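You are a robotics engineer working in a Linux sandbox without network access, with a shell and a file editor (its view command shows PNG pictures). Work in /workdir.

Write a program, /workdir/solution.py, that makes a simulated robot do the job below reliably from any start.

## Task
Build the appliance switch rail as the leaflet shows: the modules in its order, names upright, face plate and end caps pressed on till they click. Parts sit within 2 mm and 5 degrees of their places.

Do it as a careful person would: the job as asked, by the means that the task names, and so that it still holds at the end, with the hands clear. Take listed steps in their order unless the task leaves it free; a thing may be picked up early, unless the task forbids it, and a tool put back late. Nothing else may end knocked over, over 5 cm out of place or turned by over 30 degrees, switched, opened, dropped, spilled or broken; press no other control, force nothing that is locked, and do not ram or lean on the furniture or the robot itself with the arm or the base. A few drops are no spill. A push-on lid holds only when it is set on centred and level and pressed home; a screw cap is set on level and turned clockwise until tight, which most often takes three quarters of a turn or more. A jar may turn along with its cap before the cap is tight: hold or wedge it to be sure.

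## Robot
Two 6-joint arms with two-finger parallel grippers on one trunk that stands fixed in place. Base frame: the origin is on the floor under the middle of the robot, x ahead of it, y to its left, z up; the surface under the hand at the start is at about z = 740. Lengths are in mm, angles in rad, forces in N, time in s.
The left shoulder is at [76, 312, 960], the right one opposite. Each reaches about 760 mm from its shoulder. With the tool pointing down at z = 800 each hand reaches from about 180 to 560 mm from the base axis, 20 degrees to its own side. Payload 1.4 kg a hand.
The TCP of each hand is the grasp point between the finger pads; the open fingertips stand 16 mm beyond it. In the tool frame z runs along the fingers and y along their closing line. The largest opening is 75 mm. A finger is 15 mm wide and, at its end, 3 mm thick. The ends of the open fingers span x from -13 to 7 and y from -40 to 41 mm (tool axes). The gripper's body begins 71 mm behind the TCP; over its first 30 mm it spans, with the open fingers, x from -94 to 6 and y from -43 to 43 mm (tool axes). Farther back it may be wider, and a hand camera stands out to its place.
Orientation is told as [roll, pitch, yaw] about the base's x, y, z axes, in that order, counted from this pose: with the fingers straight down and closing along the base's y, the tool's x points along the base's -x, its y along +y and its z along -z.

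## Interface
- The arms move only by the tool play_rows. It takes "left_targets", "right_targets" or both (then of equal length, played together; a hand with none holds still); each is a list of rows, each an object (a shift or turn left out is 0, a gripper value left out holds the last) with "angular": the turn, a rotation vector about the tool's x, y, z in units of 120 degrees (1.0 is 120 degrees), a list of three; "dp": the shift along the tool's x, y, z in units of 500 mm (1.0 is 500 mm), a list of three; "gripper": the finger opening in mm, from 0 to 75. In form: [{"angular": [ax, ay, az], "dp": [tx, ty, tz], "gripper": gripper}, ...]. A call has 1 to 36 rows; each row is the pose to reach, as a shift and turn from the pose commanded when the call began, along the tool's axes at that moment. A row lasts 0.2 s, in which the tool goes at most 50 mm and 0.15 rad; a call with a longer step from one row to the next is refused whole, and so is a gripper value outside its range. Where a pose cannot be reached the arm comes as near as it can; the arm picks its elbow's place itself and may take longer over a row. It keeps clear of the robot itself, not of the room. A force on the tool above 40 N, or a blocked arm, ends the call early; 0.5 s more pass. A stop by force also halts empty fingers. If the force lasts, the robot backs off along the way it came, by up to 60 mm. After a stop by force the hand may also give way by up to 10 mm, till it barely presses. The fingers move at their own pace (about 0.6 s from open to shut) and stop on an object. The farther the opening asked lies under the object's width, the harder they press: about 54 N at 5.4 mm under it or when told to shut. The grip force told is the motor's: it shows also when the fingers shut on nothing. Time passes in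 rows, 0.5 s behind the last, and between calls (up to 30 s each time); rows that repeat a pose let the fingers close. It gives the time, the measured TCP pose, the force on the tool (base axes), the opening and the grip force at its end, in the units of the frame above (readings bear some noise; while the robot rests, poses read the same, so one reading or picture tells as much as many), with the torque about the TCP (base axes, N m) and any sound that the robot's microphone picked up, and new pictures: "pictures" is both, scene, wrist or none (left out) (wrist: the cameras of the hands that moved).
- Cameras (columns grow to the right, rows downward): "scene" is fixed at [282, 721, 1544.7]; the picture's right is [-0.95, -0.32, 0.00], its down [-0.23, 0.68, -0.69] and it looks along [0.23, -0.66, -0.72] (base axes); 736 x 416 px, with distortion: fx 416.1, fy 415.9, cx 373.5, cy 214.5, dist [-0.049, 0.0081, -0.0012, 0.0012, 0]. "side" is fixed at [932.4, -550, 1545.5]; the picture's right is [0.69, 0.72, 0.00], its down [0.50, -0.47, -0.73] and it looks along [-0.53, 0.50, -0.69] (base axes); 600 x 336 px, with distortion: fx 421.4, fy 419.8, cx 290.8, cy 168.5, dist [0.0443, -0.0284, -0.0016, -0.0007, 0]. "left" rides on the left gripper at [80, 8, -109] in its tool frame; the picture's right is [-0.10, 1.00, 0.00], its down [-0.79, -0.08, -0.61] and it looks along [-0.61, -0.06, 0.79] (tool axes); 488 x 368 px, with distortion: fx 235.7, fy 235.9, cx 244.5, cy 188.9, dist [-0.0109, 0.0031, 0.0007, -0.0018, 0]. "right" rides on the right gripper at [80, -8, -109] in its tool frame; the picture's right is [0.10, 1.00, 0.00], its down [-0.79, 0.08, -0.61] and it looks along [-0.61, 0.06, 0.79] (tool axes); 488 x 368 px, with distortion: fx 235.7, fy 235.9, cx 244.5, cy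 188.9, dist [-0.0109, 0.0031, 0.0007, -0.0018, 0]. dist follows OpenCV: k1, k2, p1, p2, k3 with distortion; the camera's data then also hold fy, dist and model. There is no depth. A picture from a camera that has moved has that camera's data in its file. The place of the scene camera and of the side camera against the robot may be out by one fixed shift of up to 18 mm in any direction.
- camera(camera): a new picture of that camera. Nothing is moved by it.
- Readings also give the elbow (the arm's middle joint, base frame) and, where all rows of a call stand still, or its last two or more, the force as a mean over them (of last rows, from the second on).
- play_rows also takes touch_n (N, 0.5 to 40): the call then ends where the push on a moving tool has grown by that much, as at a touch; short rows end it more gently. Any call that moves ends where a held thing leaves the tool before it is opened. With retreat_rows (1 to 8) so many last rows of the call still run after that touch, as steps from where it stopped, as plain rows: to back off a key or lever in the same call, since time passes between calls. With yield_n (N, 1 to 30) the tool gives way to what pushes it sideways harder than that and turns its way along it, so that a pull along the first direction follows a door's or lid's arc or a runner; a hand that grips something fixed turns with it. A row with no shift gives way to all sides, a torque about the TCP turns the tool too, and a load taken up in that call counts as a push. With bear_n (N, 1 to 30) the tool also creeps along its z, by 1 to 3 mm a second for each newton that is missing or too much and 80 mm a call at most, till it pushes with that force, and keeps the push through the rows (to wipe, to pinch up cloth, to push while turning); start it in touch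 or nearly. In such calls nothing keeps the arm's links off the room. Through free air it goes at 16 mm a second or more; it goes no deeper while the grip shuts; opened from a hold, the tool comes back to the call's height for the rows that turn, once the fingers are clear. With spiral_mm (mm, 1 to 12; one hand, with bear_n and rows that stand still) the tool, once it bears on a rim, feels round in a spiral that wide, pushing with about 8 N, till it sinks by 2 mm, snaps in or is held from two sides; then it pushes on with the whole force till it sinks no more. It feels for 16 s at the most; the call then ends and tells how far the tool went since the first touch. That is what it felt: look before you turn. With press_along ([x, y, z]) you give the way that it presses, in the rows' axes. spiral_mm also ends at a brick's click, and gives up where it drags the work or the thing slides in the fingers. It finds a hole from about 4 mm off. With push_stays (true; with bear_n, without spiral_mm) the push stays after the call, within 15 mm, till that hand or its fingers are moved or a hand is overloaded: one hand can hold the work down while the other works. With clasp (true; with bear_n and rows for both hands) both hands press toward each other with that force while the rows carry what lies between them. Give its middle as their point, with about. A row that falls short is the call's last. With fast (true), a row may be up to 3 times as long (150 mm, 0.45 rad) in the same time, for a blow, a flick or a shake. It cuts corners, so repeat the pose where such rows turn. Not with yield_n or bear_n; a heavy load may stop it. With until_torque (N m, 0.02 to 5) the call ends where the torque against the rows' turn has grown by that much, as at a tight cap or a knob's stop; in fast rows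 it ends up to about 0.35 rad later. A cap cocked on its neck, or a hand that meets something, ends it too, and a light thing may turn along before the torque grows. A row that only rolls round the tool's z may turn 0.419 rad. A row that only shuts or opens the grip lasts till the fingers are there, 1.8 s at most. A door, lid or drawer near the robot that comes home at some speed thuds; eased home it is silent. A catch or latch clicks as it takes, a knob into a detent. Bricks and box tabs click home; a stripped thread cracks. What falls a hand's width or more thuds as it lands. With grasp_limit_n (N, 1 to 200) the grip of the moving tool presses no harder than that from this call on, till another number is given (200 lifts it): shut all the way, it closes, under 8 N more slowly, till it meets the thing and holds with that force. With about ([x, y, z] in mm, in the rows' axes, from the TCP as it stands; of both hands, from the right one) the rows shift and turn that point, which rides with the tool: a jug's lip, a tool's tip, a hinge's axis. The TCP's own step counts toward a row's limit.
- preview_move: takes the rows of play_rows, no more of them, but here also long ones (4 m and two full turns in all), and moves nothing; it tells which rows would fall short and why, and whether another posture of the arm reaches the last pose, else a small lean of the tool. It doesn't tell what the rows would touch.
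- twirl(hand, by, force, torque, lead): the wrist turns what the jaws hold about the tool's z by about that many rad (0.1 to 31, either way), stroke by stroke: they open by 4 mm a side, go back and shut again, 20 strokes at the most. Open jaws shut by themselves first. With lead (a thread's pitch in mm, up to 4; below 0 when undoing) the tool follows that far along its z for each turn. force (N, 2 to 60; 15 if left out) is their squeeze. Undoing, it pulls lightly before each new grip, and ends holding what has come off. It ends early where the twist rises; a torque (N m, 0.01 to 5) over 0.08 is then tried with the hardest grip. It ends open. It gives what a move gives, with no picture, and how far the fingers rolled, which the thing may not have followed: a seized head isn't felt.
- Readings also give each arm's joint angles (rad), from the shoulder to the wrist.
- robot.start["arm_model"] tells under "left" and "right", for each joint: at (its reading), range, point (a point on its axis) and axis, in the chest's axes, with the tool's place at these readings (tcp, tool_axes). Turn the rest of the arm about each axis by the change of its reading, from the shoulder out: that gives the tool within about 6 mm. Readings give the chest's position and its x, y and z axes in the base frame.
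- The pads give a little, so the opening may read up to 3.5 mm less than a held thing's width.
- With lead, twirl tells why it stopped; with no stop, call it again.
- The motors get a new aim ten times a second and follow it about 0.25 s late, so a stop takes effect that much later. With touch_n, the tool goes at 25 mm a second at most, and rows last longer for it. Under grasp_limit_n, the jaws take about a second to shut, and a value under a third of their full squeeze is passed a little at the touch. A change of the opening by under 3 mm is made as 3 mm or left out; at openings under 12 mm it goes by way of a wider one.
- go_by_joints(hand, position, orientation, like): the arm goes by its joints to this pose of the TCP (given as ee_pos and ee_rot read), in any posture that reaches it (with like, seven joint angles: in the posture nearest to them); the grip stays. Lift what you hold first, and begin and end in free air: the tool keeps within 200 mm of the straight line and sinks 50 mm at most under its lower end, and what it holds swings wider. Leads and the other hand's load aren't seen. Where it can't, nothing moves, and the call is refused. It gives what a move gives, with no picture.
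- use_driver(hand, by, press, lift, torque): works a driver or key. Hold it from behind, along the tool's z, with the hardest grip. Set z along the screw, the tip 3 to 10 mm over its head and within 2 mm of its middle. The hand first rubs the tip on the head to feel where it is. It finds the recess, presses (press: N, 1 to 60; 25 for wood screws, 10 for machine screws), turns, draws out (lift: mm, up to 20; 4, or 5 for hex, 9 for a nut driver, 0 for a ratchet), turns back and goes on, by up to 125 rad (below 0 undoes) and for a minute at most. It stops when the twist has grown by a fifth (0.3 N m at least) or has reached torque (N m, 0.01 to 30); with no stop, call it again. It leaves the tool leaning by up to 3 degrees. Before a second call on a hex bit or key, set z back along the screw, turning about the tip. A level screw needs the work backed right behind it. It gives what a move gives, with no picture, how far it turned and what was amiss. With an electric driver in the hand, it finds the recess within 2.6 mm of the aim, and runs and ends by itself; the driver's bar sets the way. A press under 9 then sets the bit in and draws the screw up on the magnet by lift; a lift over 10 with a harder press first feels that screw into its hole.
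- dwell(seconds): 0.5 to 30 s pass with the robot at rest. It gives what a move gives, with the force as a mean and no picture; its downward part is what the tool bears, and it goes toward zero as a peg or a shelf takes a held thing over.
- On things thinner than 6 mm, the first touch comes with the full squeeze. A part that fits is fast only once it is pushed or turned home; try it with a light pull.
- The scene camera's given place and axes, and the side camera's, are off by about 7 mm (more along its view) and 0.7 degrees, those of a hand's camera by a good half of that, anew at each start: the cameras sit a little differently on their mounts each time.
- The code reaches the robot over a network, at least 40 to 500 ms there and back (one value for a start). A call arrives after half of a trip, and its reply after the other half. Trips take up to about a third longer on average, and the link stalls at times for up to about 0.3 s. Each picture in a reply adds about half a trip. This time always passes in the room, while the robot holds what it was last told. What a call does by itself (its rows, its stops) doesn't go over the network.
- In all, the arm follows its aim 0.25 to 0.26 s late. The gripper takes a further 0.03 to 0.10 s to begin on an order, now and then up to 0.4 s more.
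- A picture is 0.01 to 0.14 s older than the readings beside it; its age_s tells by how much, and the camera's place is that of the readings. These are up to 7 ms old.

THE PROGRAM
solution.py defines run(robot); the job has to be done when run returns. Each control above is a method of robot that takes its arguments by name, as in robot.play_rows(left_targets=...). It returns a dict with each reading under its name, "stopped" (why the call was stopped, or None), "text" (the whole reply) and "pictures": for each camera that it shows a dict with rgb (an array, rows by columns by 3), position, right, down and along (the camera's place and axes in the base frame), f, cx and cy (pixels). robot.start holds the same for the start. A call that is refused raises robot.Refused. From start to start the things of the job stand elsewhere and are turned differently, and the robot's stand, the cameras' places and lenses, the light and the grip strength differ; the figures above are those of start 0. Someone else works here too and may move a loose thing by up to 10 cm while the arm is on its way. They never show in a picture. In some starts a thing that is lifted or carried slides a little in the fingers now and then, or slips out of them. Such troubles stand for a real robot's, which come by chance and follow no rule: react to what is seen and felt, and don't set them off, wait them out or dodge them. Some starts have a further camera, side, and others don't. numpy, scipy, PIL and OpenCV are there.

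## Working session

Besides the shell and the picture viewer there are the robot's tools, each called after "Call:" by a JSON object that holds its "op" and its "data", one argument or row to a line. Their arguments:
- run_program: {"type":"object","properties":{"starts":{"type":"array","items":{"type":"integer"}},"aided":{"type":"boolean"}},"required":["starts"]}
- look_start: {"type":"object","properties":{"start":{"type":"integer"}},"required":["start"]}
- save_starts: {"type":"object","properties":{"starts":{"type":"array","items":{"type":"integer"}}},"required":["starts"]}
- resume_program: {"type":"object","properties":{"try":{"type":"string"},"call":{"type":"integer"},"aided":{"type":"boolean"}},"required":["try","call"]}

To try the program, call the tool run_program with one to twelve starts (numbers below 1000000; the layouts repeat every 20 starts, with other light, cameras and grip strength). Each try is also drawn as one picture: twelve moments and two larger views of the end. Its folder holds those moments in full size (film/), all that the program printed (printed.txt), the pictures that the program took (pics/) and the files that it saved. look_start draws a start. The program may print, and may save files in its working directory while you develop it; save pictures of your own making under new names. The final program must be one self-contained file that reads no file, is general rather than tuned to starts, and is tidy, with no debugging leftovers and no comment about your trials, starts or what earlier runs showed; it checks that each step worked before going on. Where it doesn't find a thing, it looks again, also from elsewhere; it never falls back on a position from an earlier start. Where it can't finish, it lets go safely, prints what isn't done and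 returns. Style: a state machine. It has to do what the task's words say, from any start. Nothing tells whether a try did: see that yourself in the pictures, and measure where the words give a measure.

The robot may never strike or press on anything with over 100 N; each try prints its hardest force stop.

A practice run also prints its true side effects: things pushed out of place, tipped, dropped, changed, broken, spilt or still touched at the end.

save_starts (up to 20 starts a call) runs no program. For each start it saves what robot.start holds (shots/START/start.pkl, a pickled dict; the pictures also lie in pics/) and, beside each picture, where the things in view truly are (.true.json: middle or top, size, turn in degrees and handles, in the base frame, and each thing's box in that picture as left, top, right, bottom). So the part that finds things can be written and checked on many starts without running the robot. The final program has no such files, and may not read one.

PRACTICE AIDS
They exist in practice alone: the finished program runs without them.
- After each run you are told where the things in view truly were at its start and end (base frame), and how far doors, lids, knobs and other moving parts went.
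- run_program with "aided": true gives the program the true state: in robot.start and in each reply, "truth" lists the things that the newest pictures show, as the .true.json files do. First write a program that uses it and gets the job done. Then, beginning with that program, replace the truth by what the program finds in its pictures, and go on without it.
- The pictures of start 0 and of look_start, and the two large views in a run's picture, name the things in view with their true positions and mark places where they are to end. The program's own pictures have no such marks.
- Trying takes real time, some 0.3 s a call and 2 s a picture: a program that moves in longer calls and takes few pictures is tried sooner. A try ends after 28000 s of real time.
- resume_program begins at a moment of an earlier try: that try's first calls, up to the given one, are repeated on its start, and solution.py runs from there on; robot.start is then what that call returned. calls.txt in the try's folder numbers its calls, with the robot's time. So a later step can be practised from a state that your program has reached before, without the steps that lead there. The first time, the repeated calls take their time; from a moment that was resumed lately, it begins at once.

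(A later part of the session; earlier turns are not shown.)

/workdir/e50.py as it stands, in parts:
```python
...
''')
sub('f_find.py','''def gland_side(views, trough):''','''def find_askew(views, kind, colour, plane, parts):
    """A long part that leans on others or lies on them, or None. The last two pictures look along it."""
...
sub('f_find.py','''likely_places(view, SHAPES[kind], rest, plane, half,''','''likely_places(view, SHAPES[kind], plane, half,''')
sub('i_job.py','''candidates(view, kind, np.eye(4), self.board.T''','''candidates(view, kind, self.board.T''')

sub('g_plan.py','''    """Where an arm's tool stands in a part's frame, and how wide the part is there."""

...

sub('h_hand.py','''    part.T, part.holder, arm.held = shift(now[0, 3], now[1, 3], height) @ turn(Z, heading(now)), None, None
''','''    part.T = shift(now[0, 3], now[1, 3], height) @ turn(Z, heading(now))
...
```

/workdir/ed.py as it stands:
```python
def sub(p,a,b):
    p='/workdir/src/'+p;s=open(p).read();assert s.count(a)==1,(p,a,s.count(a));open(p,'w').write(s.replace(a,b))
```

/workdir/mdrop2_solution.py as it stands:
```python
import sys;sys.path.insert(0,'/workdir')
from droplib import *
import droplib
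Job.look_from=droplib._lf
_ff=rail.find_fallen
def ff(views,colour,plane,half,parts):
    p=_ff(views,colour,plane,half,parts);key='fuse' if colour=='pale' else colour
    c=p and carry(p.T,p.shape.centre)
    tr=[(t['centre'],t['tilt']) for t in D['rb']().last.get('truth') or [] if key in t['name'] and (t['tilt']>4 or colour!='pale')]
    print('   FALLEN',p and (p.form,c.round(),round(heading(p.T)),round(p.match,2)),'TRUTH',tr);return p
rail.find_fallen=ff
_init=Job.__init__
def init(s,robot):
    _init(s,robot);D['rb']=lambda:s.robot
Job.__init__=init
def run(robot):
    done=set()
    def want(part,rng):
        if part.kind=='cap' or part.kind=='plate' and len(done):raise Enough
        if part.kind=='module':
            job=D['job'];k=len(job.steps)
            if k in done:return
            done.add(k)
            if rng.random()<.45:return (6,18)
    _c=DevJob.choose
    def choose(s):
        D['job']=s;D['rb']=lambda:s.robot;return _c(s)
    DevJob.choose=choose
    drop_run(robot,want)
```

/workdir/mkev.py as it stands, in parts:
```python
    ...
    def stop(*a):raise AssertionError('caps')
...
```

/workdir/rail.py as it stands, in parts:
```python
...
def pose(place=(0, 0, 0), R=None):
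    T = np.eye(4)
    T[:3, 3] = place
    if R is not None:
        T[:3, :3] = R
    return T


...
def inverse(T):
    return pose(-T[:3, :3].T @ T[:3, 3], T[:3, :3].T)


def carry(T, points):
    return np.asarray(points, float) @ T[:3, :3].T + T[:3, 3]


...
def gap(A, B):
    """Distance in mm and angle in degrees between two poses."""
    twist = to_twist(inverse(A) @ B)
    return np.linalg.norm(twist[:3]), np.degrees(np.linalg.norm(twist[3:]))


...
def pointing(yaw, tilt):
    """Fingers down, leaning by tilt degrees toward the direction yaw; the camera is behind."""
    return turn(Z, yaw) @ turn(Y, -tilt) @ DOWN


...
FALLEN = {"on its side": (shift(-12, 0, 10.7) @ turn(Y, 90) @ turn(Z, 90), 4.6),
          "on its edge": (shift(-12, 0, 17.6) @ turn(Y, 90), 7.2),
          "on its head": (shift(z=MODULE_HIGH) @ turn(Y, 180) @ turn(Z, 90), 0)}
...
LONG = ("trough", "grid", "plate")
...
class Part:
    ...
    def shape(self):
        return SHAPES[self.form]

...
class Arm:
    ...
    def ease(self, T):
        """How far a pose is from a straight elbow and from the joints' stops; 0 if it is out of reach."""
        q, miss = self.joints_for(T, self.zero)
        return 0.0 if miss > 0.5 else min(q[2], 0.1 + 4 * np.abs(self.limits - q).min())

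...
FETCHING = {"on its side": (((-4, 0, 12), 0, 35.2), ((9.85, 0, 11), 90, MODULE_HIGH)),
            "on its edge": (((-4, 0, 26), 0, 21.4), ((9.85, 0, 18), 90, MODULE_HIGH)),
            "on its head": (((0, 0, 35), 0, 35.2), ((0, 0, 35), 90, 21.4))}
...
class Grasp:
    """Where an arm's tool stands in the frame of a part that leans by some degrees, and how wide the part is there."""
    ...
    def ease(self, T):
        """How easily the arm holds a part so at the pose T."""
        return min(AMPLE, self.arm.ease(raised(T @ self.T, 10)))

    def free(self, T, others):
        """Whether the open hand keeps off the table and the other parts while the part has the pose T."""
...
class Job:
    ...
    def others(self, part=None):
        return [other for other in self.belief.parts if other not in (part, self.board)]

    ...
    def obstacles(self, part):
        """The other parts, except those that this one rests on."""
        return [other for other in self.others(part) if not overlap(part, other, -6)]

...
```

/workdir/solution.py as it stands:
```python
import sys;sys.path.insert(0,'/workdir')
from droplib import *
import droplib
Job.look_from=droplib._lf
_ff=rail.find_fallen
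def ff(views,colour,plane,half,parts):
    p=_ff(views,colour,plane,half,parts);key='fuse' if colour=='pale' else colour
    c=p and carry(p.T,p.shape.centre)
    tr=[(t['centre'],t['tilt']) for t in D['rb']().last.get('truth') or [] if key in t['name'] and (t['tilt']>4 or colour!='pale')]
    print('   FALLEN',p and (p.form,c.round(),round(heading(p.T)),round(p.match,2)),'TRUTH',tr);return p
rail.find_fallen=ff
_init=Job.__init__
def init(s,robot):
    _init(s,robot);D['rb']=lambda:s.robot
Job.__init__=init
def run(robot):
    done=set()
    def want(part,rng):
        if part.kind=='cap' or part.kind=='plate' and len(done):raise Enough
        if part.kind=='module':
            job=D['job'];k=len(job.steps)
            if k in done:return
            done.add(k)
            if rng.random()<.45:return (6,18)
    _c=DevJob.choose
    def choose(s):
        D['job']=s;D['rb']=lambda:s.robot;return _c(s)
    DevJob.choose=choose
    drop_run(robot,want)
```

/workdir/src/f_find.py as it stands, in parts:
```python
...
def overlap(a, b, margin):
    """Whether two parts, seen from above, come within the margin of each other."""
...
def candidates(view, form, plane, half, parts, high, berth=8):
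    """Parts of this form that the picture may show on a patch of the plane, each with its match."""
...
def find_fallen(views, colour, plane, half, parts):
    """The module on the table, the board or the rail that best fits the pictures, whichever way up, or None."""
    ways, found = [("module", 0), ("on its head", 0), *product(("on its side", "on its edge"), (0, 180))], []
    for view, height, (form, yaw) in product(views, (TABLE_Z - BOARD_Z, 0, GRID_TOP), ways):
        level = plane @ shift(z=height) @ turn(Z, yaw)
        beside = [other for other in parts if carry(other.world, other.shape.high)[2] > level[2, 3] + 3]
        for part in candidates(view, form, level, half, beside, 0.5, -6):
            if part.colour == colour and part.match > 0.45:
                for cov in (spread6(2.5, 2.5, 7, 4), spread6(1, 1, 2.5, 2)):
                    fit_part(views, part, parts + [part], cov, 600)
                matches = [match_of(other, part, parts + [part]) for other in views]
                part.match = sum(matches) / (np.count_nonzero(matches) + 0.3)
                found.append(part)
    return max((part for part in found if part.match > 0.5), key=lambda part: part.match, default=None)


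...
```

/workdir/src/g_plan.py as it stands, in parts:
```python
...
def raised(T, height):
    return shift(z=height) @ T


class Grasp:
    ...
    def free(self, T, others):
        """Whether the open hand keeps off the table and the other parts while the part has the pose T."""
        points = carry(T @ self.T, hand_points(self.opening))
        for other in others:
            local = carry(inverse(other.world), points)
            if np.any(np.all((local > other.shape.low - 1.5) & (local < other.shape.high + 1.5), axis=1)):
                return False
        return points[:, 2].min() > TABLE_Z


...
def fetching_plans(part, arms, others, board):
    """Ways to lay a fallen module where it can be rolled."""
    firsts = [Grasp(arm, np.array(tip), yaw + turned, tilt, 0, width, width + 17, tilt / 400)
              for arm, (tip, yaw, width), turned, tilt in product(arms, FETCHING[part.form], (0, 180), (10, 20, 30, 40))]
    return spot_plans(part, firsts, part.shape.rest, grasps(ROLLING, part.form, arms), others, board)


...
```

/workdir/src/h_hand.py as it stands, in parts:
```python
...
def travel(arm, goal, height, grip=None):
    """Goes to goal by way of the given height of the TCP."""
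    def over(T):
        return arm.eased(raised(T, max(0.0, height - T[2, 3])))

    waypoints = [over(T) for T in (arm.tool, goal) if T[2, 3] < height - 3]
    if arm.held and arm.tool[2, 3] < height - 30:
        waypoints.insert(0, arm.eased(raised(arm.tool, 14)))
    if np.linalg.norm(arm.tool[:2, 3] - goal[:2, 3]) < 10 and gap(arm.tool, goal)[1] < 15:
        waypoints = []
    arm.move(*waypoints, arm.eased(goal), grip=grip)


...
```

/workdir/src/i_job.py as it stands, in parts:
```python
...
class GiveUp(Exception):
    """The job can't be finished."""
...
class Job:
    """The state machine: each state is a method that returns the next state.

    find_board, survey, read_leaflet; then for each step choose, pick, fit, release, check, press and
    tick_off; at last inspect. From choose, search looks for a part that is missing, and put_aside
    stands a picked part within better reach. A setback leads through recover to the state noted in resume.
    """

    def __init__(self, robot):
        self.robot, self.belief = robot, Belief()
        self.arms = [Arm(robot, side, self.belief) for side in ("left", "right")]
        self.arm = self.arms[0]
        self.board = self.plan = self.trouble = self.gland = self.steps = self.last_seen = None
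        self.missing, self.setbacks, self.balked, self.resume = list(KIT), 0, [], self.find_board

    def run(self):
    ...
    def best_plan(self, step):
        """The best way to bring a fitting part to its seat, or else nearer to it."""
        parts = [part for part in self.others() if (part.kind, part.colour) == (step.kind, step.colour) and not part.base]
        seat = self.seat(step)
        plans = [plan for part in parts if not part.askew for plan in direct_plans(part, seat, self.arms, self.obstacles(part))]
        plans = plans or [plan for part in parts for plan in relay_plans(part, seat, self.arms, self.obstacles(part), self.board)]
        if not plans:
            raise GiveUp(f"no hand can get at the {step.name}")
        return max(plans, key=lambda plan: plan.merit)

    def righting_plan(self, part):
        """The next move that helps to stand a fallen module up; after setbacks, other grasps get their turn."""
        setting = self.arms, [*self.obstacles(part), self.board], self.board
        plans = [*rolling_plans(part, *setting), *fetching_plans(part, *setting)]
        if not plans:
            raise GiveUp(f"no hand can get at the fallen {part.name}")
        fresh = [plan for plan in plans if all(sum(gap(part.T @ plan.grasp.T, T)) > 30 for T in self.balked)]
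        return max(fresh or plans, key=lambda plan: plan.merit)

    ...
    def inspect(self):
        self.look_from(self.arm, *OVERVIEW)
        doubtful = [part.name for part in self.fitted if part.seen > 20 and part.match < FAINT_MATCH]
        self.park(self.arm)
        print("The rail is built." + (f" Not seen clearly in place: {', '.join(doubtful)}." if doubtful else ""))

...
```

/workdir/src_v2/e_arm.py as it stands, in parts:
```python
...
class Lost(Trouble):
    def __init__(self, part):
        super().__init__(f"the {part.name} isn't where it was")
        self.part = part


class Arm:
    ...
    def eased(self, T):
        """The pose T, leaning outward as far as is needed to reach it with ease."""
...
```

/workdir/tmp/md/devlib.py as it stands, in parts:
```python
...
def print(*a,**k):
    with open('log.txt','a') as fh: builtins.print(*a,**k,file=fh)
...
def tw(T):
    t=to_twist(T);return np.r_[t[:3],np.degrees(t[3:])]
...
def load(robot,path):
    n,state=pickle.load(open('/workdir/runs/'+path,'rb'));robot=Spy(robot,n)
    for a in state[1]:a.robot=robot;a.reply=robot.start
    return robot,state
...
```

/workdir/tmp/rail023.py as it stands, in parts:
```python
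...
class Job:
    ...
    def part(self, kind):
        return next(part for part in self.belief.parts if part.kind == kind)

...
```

```bash
cd /workdir; sed -n '/DROPPED yellow/,$p' runs/052_start5013/log.txt | cut -c1-190 | sed -n '18,90p'; ls runs/052_start5013 | tail -30 | tr '\n' ' '
```

```text
## put_aside call 165 t=362.2 yellow module
look 167 left corr [-0.1  0.5  1.6  0.1 -0.4  0.2] board:64/0.88 trough:158/0.84 grid:95/0.95 plate:666/0.86 yellow:99/0.99 cpu 0.2
look 172 left corr [-1.6 -0.4 -0.   0.3  0.1 -0.2] board:80/0.94 trough:249/0.78 grid:194/0.89 plate:522/0.85 yellow:133/0.92 cpu 0.3
## choose call 172 t=None yellow module
   plan yellow module right merit 2.55 cost 0.000 at [389.8  -9.  741.6   5.4  -2.3 134.7] [397.6  -2.4 752.   35.2 -84.9  35.2] cpu 1.5
## pick call 172 t=None yellow module
look 175 right corr [ 0.5  0.5  2.7 -0.4 -0.   0.2] board:105/0.97 trough:191/0.89 grid:294/1.00 plate:74/0.95 blue:71/0.92 yellow:142/0.87 cpu 0.2
look 177 right corr [-0.  -0.1  0.6  0.2  0.  -0. ] board:81/1.00 trough:112/0.83 grid:119/0.76 plate:62/0.95 yellow:138/0.94 cpu 0.2
## put_aside call 178 t=392.1 yellow module
look 180 right corr [ 0.3 -0.5 -3.4  0.1  0.2 -0.4] board:186/0.96 trough:256/1.00 grid:387/0.91 plate:823/0.91 cap:50/0.98 fuse:133/0.85 fuse:73/0.99 blue:59/0.98 yellow:106/0.92 cpu 0.3
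look 185 right corr [ 0.5 -0.3  0.2 -0.   0.   0.1] board:187/0.96 trough:367/0.91 grid:468/0.92 plate:823/0.82 cap:71/0.87 red:42/0.86 fuse:145/0.81 fuse:89/0.99 blue:99/0.87 yellow:143/0.9
## choose call 185 t=None yellow module
   plan yellow module left merit 0.75 cost 0.100 at [393.1  -7.6 740.6  -0.   -0.  135.3]  cpu 0.1
## pick call 185 t=None yellow module
look 188 left corr [ 1.8  0.8 -0.4 -0.1  0.1  0.3] board:231/0.95 trough:263/0.76 grid:333/0.96 plate:823/0.85 cap:54/0.81 red:38/1.00 fuse:58/0.91 blue:100/0.86 yellow:143/0.97 cpu 0.2
## choose call 188 t=None yellow module
   plan yellow module left merit 0.75 cost 0.100 at [393.2  -7.5 740.6   0.   -0.  -45. ]  cpu 0.1
## pick call 188 t=None yellow module
## recover call 188 t=None yellow module
   TROUBLE the left hand can't reach [411.  10. 860.]
## choose call 190 t=418.6 yellow module
   plan yellow module left merit 0.75 cost 0.100 at [393.2  -7.5 740.6   0.   -0.  -45. ]  cpu 0.1
## pick call 190 t=418.6 yellow module
## recover call 190 t=418.6 yellow module
   TROUBLE the left hand can't reach [411.  11. 862.]
look 194 left corr [-0.1 -0.3 -0.3 -0.1  0.1  0. ] board:315/0.98 trough:412/0.89 grid:593/0.99 plate:91/1.00 red:99/0.94 green:162/0.94 fuse:161/0.86 fuse:43/0.70 blue:107/0.86 yellow:76/0.
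## choose call 194 t=None yellow module
   plan yellow module left merit 0.75 cost 0.100 at [393.2  -8.  740.6   0.   -0.  -44.9]  cpu 0.1
## pick call 194 t=None yellow module
look 196 left corr [ 0.8  0.3  0.3  0.2 -0.  -0.2] board:75/0.92 trough:156/0.88 grid:279/0.93 plate:73/0.88 cap:24/1.00 fuse:63/1.00 green:93/0.92 yellow:143/0.90 cpu 0.2
look 198 left corr [ 0.3 -0.2 -0.5 -0.   0.1 -0.1] board:78/0.85 trough:107/0.87 grid:275/0.84 plate:75/0.77 green:46/0.87 yellow:143/0.85 cpu 0.2
## fit call 199 t=435.9 yellow module
look 201 left corr [-0.6  0.4 -0.4 -0.2  0.   0.2] board:140/0.91 trough:112/0.99 grid:210/1.00 plate:34/0.88 cap:46/0.98 fuse:115/0.91 green:49/0.94 blue:92/0.98 yellow:99/0.91 cpu 0.3
look 203 left corr [-0.  -0.3  0.2  0.1  0.1 -0. ] board:136/0.92 trough:124/0.94 grid:191/0.94 plate:53/0.81 cap:28/0.86 fuse:109/0.94 green:78/0.96 blue:102/0.97 yellow:99/0.85 cpu 0.2
look 205 left corr [-0.1 -1.   0.6 -0.   0.1 -0. ] board:114/0.92 trough:143/0.92 grid:292/0.98 plate:82/0.80 green:72/0.97 blue:101/1.00 yellow:57/0.88 cpu 0.2
## release call 205 t=None yellow module
   off [-0.7  0.4  0.7  0.   0.1  0.3] latched False open 29.0
look 208 left corr [-0.2 -0.3  0.1 -0.1 -0.  -0. ] board:147/0.95 trough:210/0.99 grid:392/0.94 plate:71/0.66 cap:31/0.94 fuse:129/0.91 green:120/0.95 blue:101/1.00 yellow:118/0.95 cpu 0.2
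   after [-0.2  0.1  0.   0.  -0.1  0.3] 118 0.95
## choose call 208 t=None green module
   plan green module right merit 0.85 cost 0.000 at [ 492.9 -160.4  752.5   -0.1    0.     0.1]  cpu 0.1
## pick call 208 t=None green module
look 211 right corr [-2.2  1.8 -2.2  0.2  0.   0.3] board:97/0.95 trough:224/0.99 grid:296/0.87 green:141/0.94 yellow:26/0.96 cpu 0.2
look 213 right corr [ 0.6 -0.4 -0.1  0.  -0.1  0. ] board:53/0.94 trough:116/0.98 grid:79/0.96 green:135/0.97 cpu 0.1
look 215 right corr [-0.2  0.   0.2  0.1 -0.  -0.1] board:50/0.94 trough:123/0.98 grid:78/0.99 green:135/0.96 cpu 0.1
## fit call 216 t=468.9 green module
look 218 right corr [-0.3  1.7  2.  -0.4  0.  -0.2] board:160/0.96 trough:194/0.96 grid:298/0.93 plate:217/0.89 red:71/0.77 green:101/0.89 fuse:28/1.00 fuse:65/0.92 blue:44/0.98 cpu 0.3
look 220 right corr [ 0.2 -0.9 -0.4  0.2  0.   0.1] board:149/0.97 trough:206/0.92 grid:260/0.98 plate:153/0.87 red:86/0.80 green:101/0.91 fuse:68/0.85 blue:84/0.99 cpu 0.2
look 222 right corr [-0.6  0.7 -0.2  0.1  0.2 -0. ] board:63/0.83 trough:214/0.88 grid:200/0.97 plate:28/0.86 green:76/0.93 blue:47/1.00 yellow:60/0.93 cpu 0.2
## release call 222 t=None green module
   off [-0.7 -0.3  0.4 -0.6  0.1 -0.2] latched False open 29.0
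look 225 right corr [-0.1  0.5  1.3 -0.1 -0.1 -0. ] board:114/0.96 trough:294/0.87 grid:392/0.98 plate:100/0.92 red:86/0.99 green:118/0.84 blue:102/0.97 yellow:91/0.99 cpu 0.2
   after [-0.4  0.1 -0.   0.  -0.1 -0.4] 118 0.84
## choose call 225 t=None fuse
   plan fuse left merit 0.85 cost 0.000 at [492.9 380.1 752.6  -0.    0.    0.1]  cpu 0.2
## pick call 225 t=None fuse
look 228 left corr [-1.3  1.4 -0.9 -0.3 -0.3 -0.1] board:102/0.96 trough:148/0.76 grid:36/1.00 plate:283/0.88 cap:90/0.90 fuse:141/0.98 fuse:144/0.95 cpu 0.2
look 230 left corr [-0.6  0.3 -0.5  0.1  0.   0.1] board:72/0.99 plate:202/0.70 cap:105/0.72 fuse:140/0.90 fuse:126/0.94 cpu 0.2
## fit call 231 t=499.1 fuse
look 233 left corr [ 1.  -0.8  1.1  0.   0.   0. ] board:157/0.96 trough:228/0.91 grid:239/0.88 plate:326/0.93 cap:35/0.83 red:102/0.97 fuse:133/0.92 green:90/0.98 fuse:101/0.94 cpu 0.3
look 235 left corr [-0.6 -0.4  0.1  0.1  0.1  0.1] board:154/0.94 trough:218/0.85 grid:219/0.85 plate:342/0.92 red:102/0.97 fuse:98/0.85 green:102/0.99 fuse:101/0.97 yellow:49/1.00 cpu 0.2
look 237 left corr [ 1.1  0.3 -0.  -0.   0.1 -0.1] board:70/0.84 trough:222/0.86 grid:138/0.96 plate:371/0.89 red:100/0.99 green:38/0.63 fuse:36/1.00 blue:29/1.00 yellow:84/1.00 cpu 0.2
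## release call 237 t=None fuse
   off [-0.7  0.4  0.4 -0.1  0.1  0.2] latched False open 29.0
look 240 left corr [ 0.1 -0.3 -0.1 -0.1 -0.1 -0.1] board:114/0.96 trough:362/0.91 grid:348/0.99 plate:364/0.92 red:101/0.97 green:102/0.99 fuse:80/0.97 blue:70/0.94 yellow:103/1.00 cpu 0.2
   after [-0.3  0.2  0.   0.  -0.1  0.4] 80 0.97
## choose call 240 t=None fuse
   plan fuse left merit 0.83 cost 0.000 at [492.4 253.3 752.8  -0.1   0.1   2.6]  cpu 0.2
## pick call 240 t=None fuse
look 242 left corr [ 0.   0.5 -0.6 -0.2 -0.1 -0.2] board:90/0.94 trough:223/0.94 grid:158/0.98 plate:677/0.91 red:102/0.93 fuse:77/0.97 fuse:141/0.92 blue:77/0.75 cpu 0.2
look 244 left corr [ 0.5  0.3 -0.5  0.1  0.   0. ] board:57/0.93 trough:127/0.98 grid:66/1.00 plate:601/0.88 red:58/0.98 fuse:143/0.92 cpu 0.2
## fit call 245 t=523.8 fuse
   DROPPED fuse row 9 w 35
o203.jpg o205.jpg o208.jpg o211.jpg o213.jpg o215.jpg o218.jpg o220.jpg o222.jpg o225.jpg o228.jpg o230.jpg o233.jpg o235.jpg o237.jpg o240.jpg o242.jpg o244.jpg o250.jpg o252.jpg o254.jpg o258.jpg o260.jpg o263.jpg o266.jpg pics printed.txt replies.pkl solution.py start.pkl 
```

```bash
cd /workdir; cat mont.py; cat pl1.py; cat ed.py; cat ok.py
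```

```text
import sys,cv2,numpy as np
ims=[cv2.imread(f)[200:] for f in sys.argv[1:]]
if len(ims)%2:ims.append(ims[-1]*0)
cv2.imwrite('/workdir/tmp/m.jpg',cv2.resize(np.vstack([np.hstack(ims[i:i+2]) for i in range(0,len(ims),2)]),None,fx=.75,fy=.75,interpolation=cv2.INTER_AREA))
from md2 import *
import time
res=pickle.load(open('tmp/md4.pkl','rb'))
class R:pass
r=R();r.start=pickle.load(open('shots/0/start.pkl','rb'))
b=Belief();A=[Arm(r,s,b) for s in('left','right')]
n=0
for i,(found,t) in res.items():
    d=cases[i];views,board,others,c,form,h=setup(d)
    found=[p for p in found if np.linalg.norm(carry(inverse(board.T)@p.T,p.shape.centre)[:2]-c[:2])<30]
    if not found:continue
    p=max(found,key=lambda p:p.match)
    if p.form not in FALLEN:continue
    M=shift(568,45,752)@inverse(board.T)
    for q in others+[p,board]:q.T=M@q.T
    obs=[o for o in others if not overlap(p,o,-6)]+[board];t=time.process_time()
    ro=list(rolling_plans(p,A,obs,board));fe=list(fetching_plans(p,A,obs,board))
    best=max(ro+fe,key=lambda x:x.merit,default=None);n+=1
    if not best or best.merit<1.2:print(i,p.form,p.T[:3,3].round(),round(heading(p.T)),len(ro),len(fe),best and round(best.merit,2),f'{time.process_time()-t:.1f}s')
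print(n)
def sub(p,a,b):
    p='/workdir/src/'+p;s=open(p).read();assert s.count(a)==1,(p,a,s.count(a));open(p,'w').write(s.replace(a,b))
import sys,glob
for d in sorted(glob.glob('runs/%s_*'%sys.argv[1])):
    print(d[5:],' | '.join(l.replace('Setback: ','').replace('; the commanded pose is now the measured one','')[:90] for l in open(d+'/printed.txt').read().strip().split('\n')))
```

```bash
cd /workdir; R=runs/052_start5013; python mont.py $R/o254.jpg $R/o258.jpg $R/o260.jpg $R/o263.jpg
```

```text
(no output)
```

View /workdir/tmp/m.jpg

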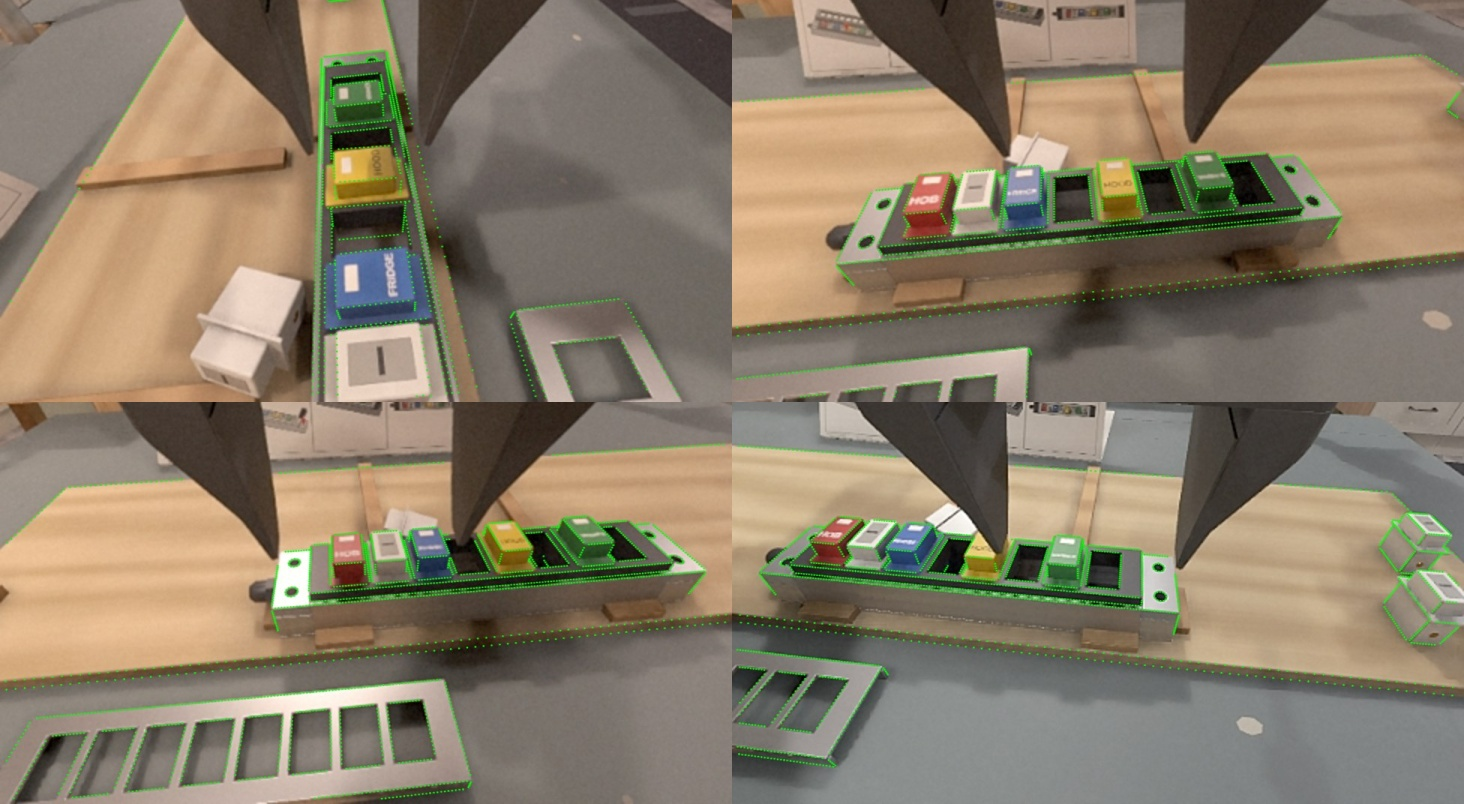

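```bash
cd /workdir; ls runs/052_start5013/ck*; cat > pl2.py <<'E'
from devlib import *
import sys
n,job=pickle.load(open(sys.argv[1],'rb'))
p=next(p for p in job.others() if p.form in FALLEN)
print(p.form,tw(inverse(job.board.T)@p.T)+(568,45,752,0,0,0))
obs=[*job.obstacles(p),job.board]
for arm,(tip,yaw,width),turned,tilt in product(job.arms,FETCHING[p.form],(0,180),(10,20,25,30,35,40,50)):
    r=[]
    for extra in(17,10):
        g=Grasp(arm,np.array(tip),yaw+turned,tilt,0,width,width+extra,0)
        r.append([o.name for o in obs if not g.free(p.T,[o])])
    if g.ease(p.T)>0:print(arm.side,yaw+turned,tilt,round(g.ease(p.T),2),r)
E
python pl2.py runs/052_start5013/ck266.pkl
```

```text
runs/052_start5013/ck016.pkl
runs/052_start5013/ck018.pkl
runs/052_start5013/ck030.pkl
runs/052_start5013/ck050.pkl
runs/052_start5013/ck065.pkl
runs/052_start5013/ck082.pkl
runs/052_start5013/ck090.pkl
runs/052_start5013/ck098.pkl
runs/052_start5013/ck112.pkl
runs/052_start5013/ck127.pkl
runs/052_start5013/ck142.pkl
runs/052_start5013/ck150.pkl
runs/052_start5013/ck160.pkl
runs/052_start5013/ck172.pkl
runs/052_start5013/ck185.pkl
runs/052_start5013/ck188.pkl
runs/052_start5013/ck190.pkl
runs/052_start5013/ck194.pkl
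runs/052_start5013/ck208.pkl
runs/052_start5013/ck225.pkl
runs/052_start5013/ck240.pkl
runs/052_start5013/ck248.pkl
runs/052_start5013/ck256.pkl
runs/052_start5013/ck266.pkl
on its side [544.8  81.9 753.    8.2 -12.5  73.7]
left 270 20 0.85 [['yellow module'], ['yellow module']]
left 270 25 0.85 [['grid', 'yellow module'], ['yellow module']]
left 270 30 0.85 [['grid', 'yellow module'], ['grid', 'yellow module']]
left 270 35 0.85 [['grid', 'yellow module'], ['grid', 'yellow module']]
left 270 40 0.85 [['trough', 'grid', 'yellow module'], ['trough', 'grid', 'yellow module']]
left 270 50 0.85 [['trough', 'grid', 'blue module', 'yellow module'], ['trough', 'grid', 'blue module']]
right 0 20 0.76 [['trough', 'grid'], ['trough', 'grid']]
right 0 25 0.85 [['trough', 'grid', 'green module'], ['trough', 'grid', 'green module']]
right 0 30 0.85 [['trough', 'grid', 'yellow module'], ['trough', 'grid', 'yellow module']]
right 0 35 0.85 [['trough', 'grid', 'yellow module'], ['trough', 'grid', 'yellow module']]
right 0 40 0.85 [['trough', 'grid', 'yellow module'], ['trough', 'grid', 'yellow module']]
right 0 50 0.85 [['trough', 'grid', 'face plate', 'end cap', 'end cap', 'red module', 'fuse', 'green module', 'fuse', 'fuse', 'blue module', 'yellow module', 'board'], ['trough', 'grid', 'face plate', 'end cap', 'end cap', 'red module', 'fuse', 'green module', 'fuse', 'fuse', 'blue module', 'yellow module', 'board']]
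right 270 25 0.62 [['grid', 'yellow module'], ['yellow module']]
right 270 30 0.81 [['grid', 'yellow module'], ['grid', 'yellow module']]
right 270 35 0.85 [['grid', 'yellow module'], ['grid', 'yellow module']]
right 270 40 0.85 [['trough', 'grid', 'yellow module'], ['trough', 'grid', 'yellow module']]
right 270 50 0.85 [['trough', 'grid', 'blue module', 'yellow module'], ['trough', 'grid', 'blue module']]
```

```bash
cd /workdir; cat > e53.py <<'E'
from ed import sub
sub('f_find.py','''        for part in candidates(view, form, level, half, beside, 0.5, -6):
            if part.colour == colour and part.match > 0.45:
''','''        for part in candidates(view, form, level, half, beside, 0.5, -6):
            borne = height <= 0 or any(overlap(part, other, 0) for other in parts if other.kind in LONG)
            if borne and part.colour == colour and part.match > 0.45:
''')
sub('g_plan.py','''            local = carry(inverse(other.world), points)
            if np.any(np.all((local > other.shape.low - 1.5) & (local < other.shape.high + 1.5), axis=1)):
                return False
''','''            local = carry(inverse(other.world), points)
            for low, high in other.shape.boxes if other.kind == "module" else [(other.shape.low, other.shape.high)]:
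                if np.any(np.all((local > low - 1.5) & (local < high + 1.5), axis=1)):
                    return False
''')
sub('g_plan.py','''(0, 180), (10, 20, 30, 40))]''','''(0, 180), range(10, 50, 5))]''')
sub('h_hand.py','''        waypoints.insert(0, arm.eased(raised(arm.tool, 14)))
''','''        waypoints.insert(0, arm.eased(raised(arm.tool, 14)))
''')
sub('h_hand.py','''    waypoints = [over(T) for T in (arm.tool, goal) if T[2, 3] < height - 3]
''','''    # In a wide turn the wrist passes its middle, as the short way round may lead over its stop.
    midway = [over(pose((arm.tool + goal)[:3, 3] / 2) @ pointing(0, 10))] if gap(arm.tool, goal)[1] > 135 else []
    lifted, above = ([over(T)] if T[2, 3] < height - 3 else [] for T in (arm.tool, goal))
    waypoints = lifted + midway + above
''')
sub('e_arm.py','''    def __init__(self, part):
        super().__init__(f"the {part.name} isn't where it was")
''','''    """A part has to be looked for anew."""

    def __init__(self, part, why="isn't where it was"):
        super().__init__(f"the {part.name} {why}")
''')
sub('i_job.py','''            raise GiveUp(f"no hand can get at the {step.name}")
''','''            raise Lost(parts[0], "can't be got at")
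''')
sub('i_job.py','''            raise GiveUp(f"no hand can get at the fallen {part.name}")
''','''            raise Lost(part, "has fallen where it can't be got at")
''')
sub('i_job.py','''    tick_off; at last inspect. From choose, search looks for a part that is missing, and put_aside
    stands a picked part within better reach. A setback leads through recover to the state noted in resume.
''','''    tick_off; at last inspect. From choose, search looks for a part that is missing, and put_aside
    stands a picked part within better reach or rolls a fallen module toward upright.
    A setback leads through recover to the state noted in resume.
''')
E
python e53.py && ./build.sh && python pl2.py runs/052_start5013/ck266.pkl | cut -c1-120 | head -5; python - <<'E'
import sys;sys.path.insert(0,'/workdir')
import os;os.chdir('/workdir')
from devlib import *
n,job=pickle.load(open('runs/052_start5013/ck266.pkl','rb'))
p=next(p for p in job.others() if p.form in FALLEN);t=time.process_time()
pl=job.righting_plan(p);print(pl.merit,pl.grasp.arm.side,pl.grasp.cost*400,time.process_time()-t)
a=job.arms[0];print(np.degrees(a.limits))
E
```

```text
on its side [544.8  81.9 753.    8.2 -12.5  73.7]
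left 270 20 0.85 [[], []]
left 270 25 0.85 [['grid', 'yellow module'], []]
left 270 30 0.85 [['grid', 'yellow module'], ['grid', 'yellow module']]
left 270 35 0.85 [['grid', 'yellow module'], ['grid']]
1.55155326476349 left 20.0 0.456549211
[[-148.  -88.    2.  -88.    2. -118.]
 [ 173.  118.  175.   88.  178.  118.]]
```

```bash
cd /workdir; cp mdrop2_solution.py solution.py
```

```text
(no output)
```

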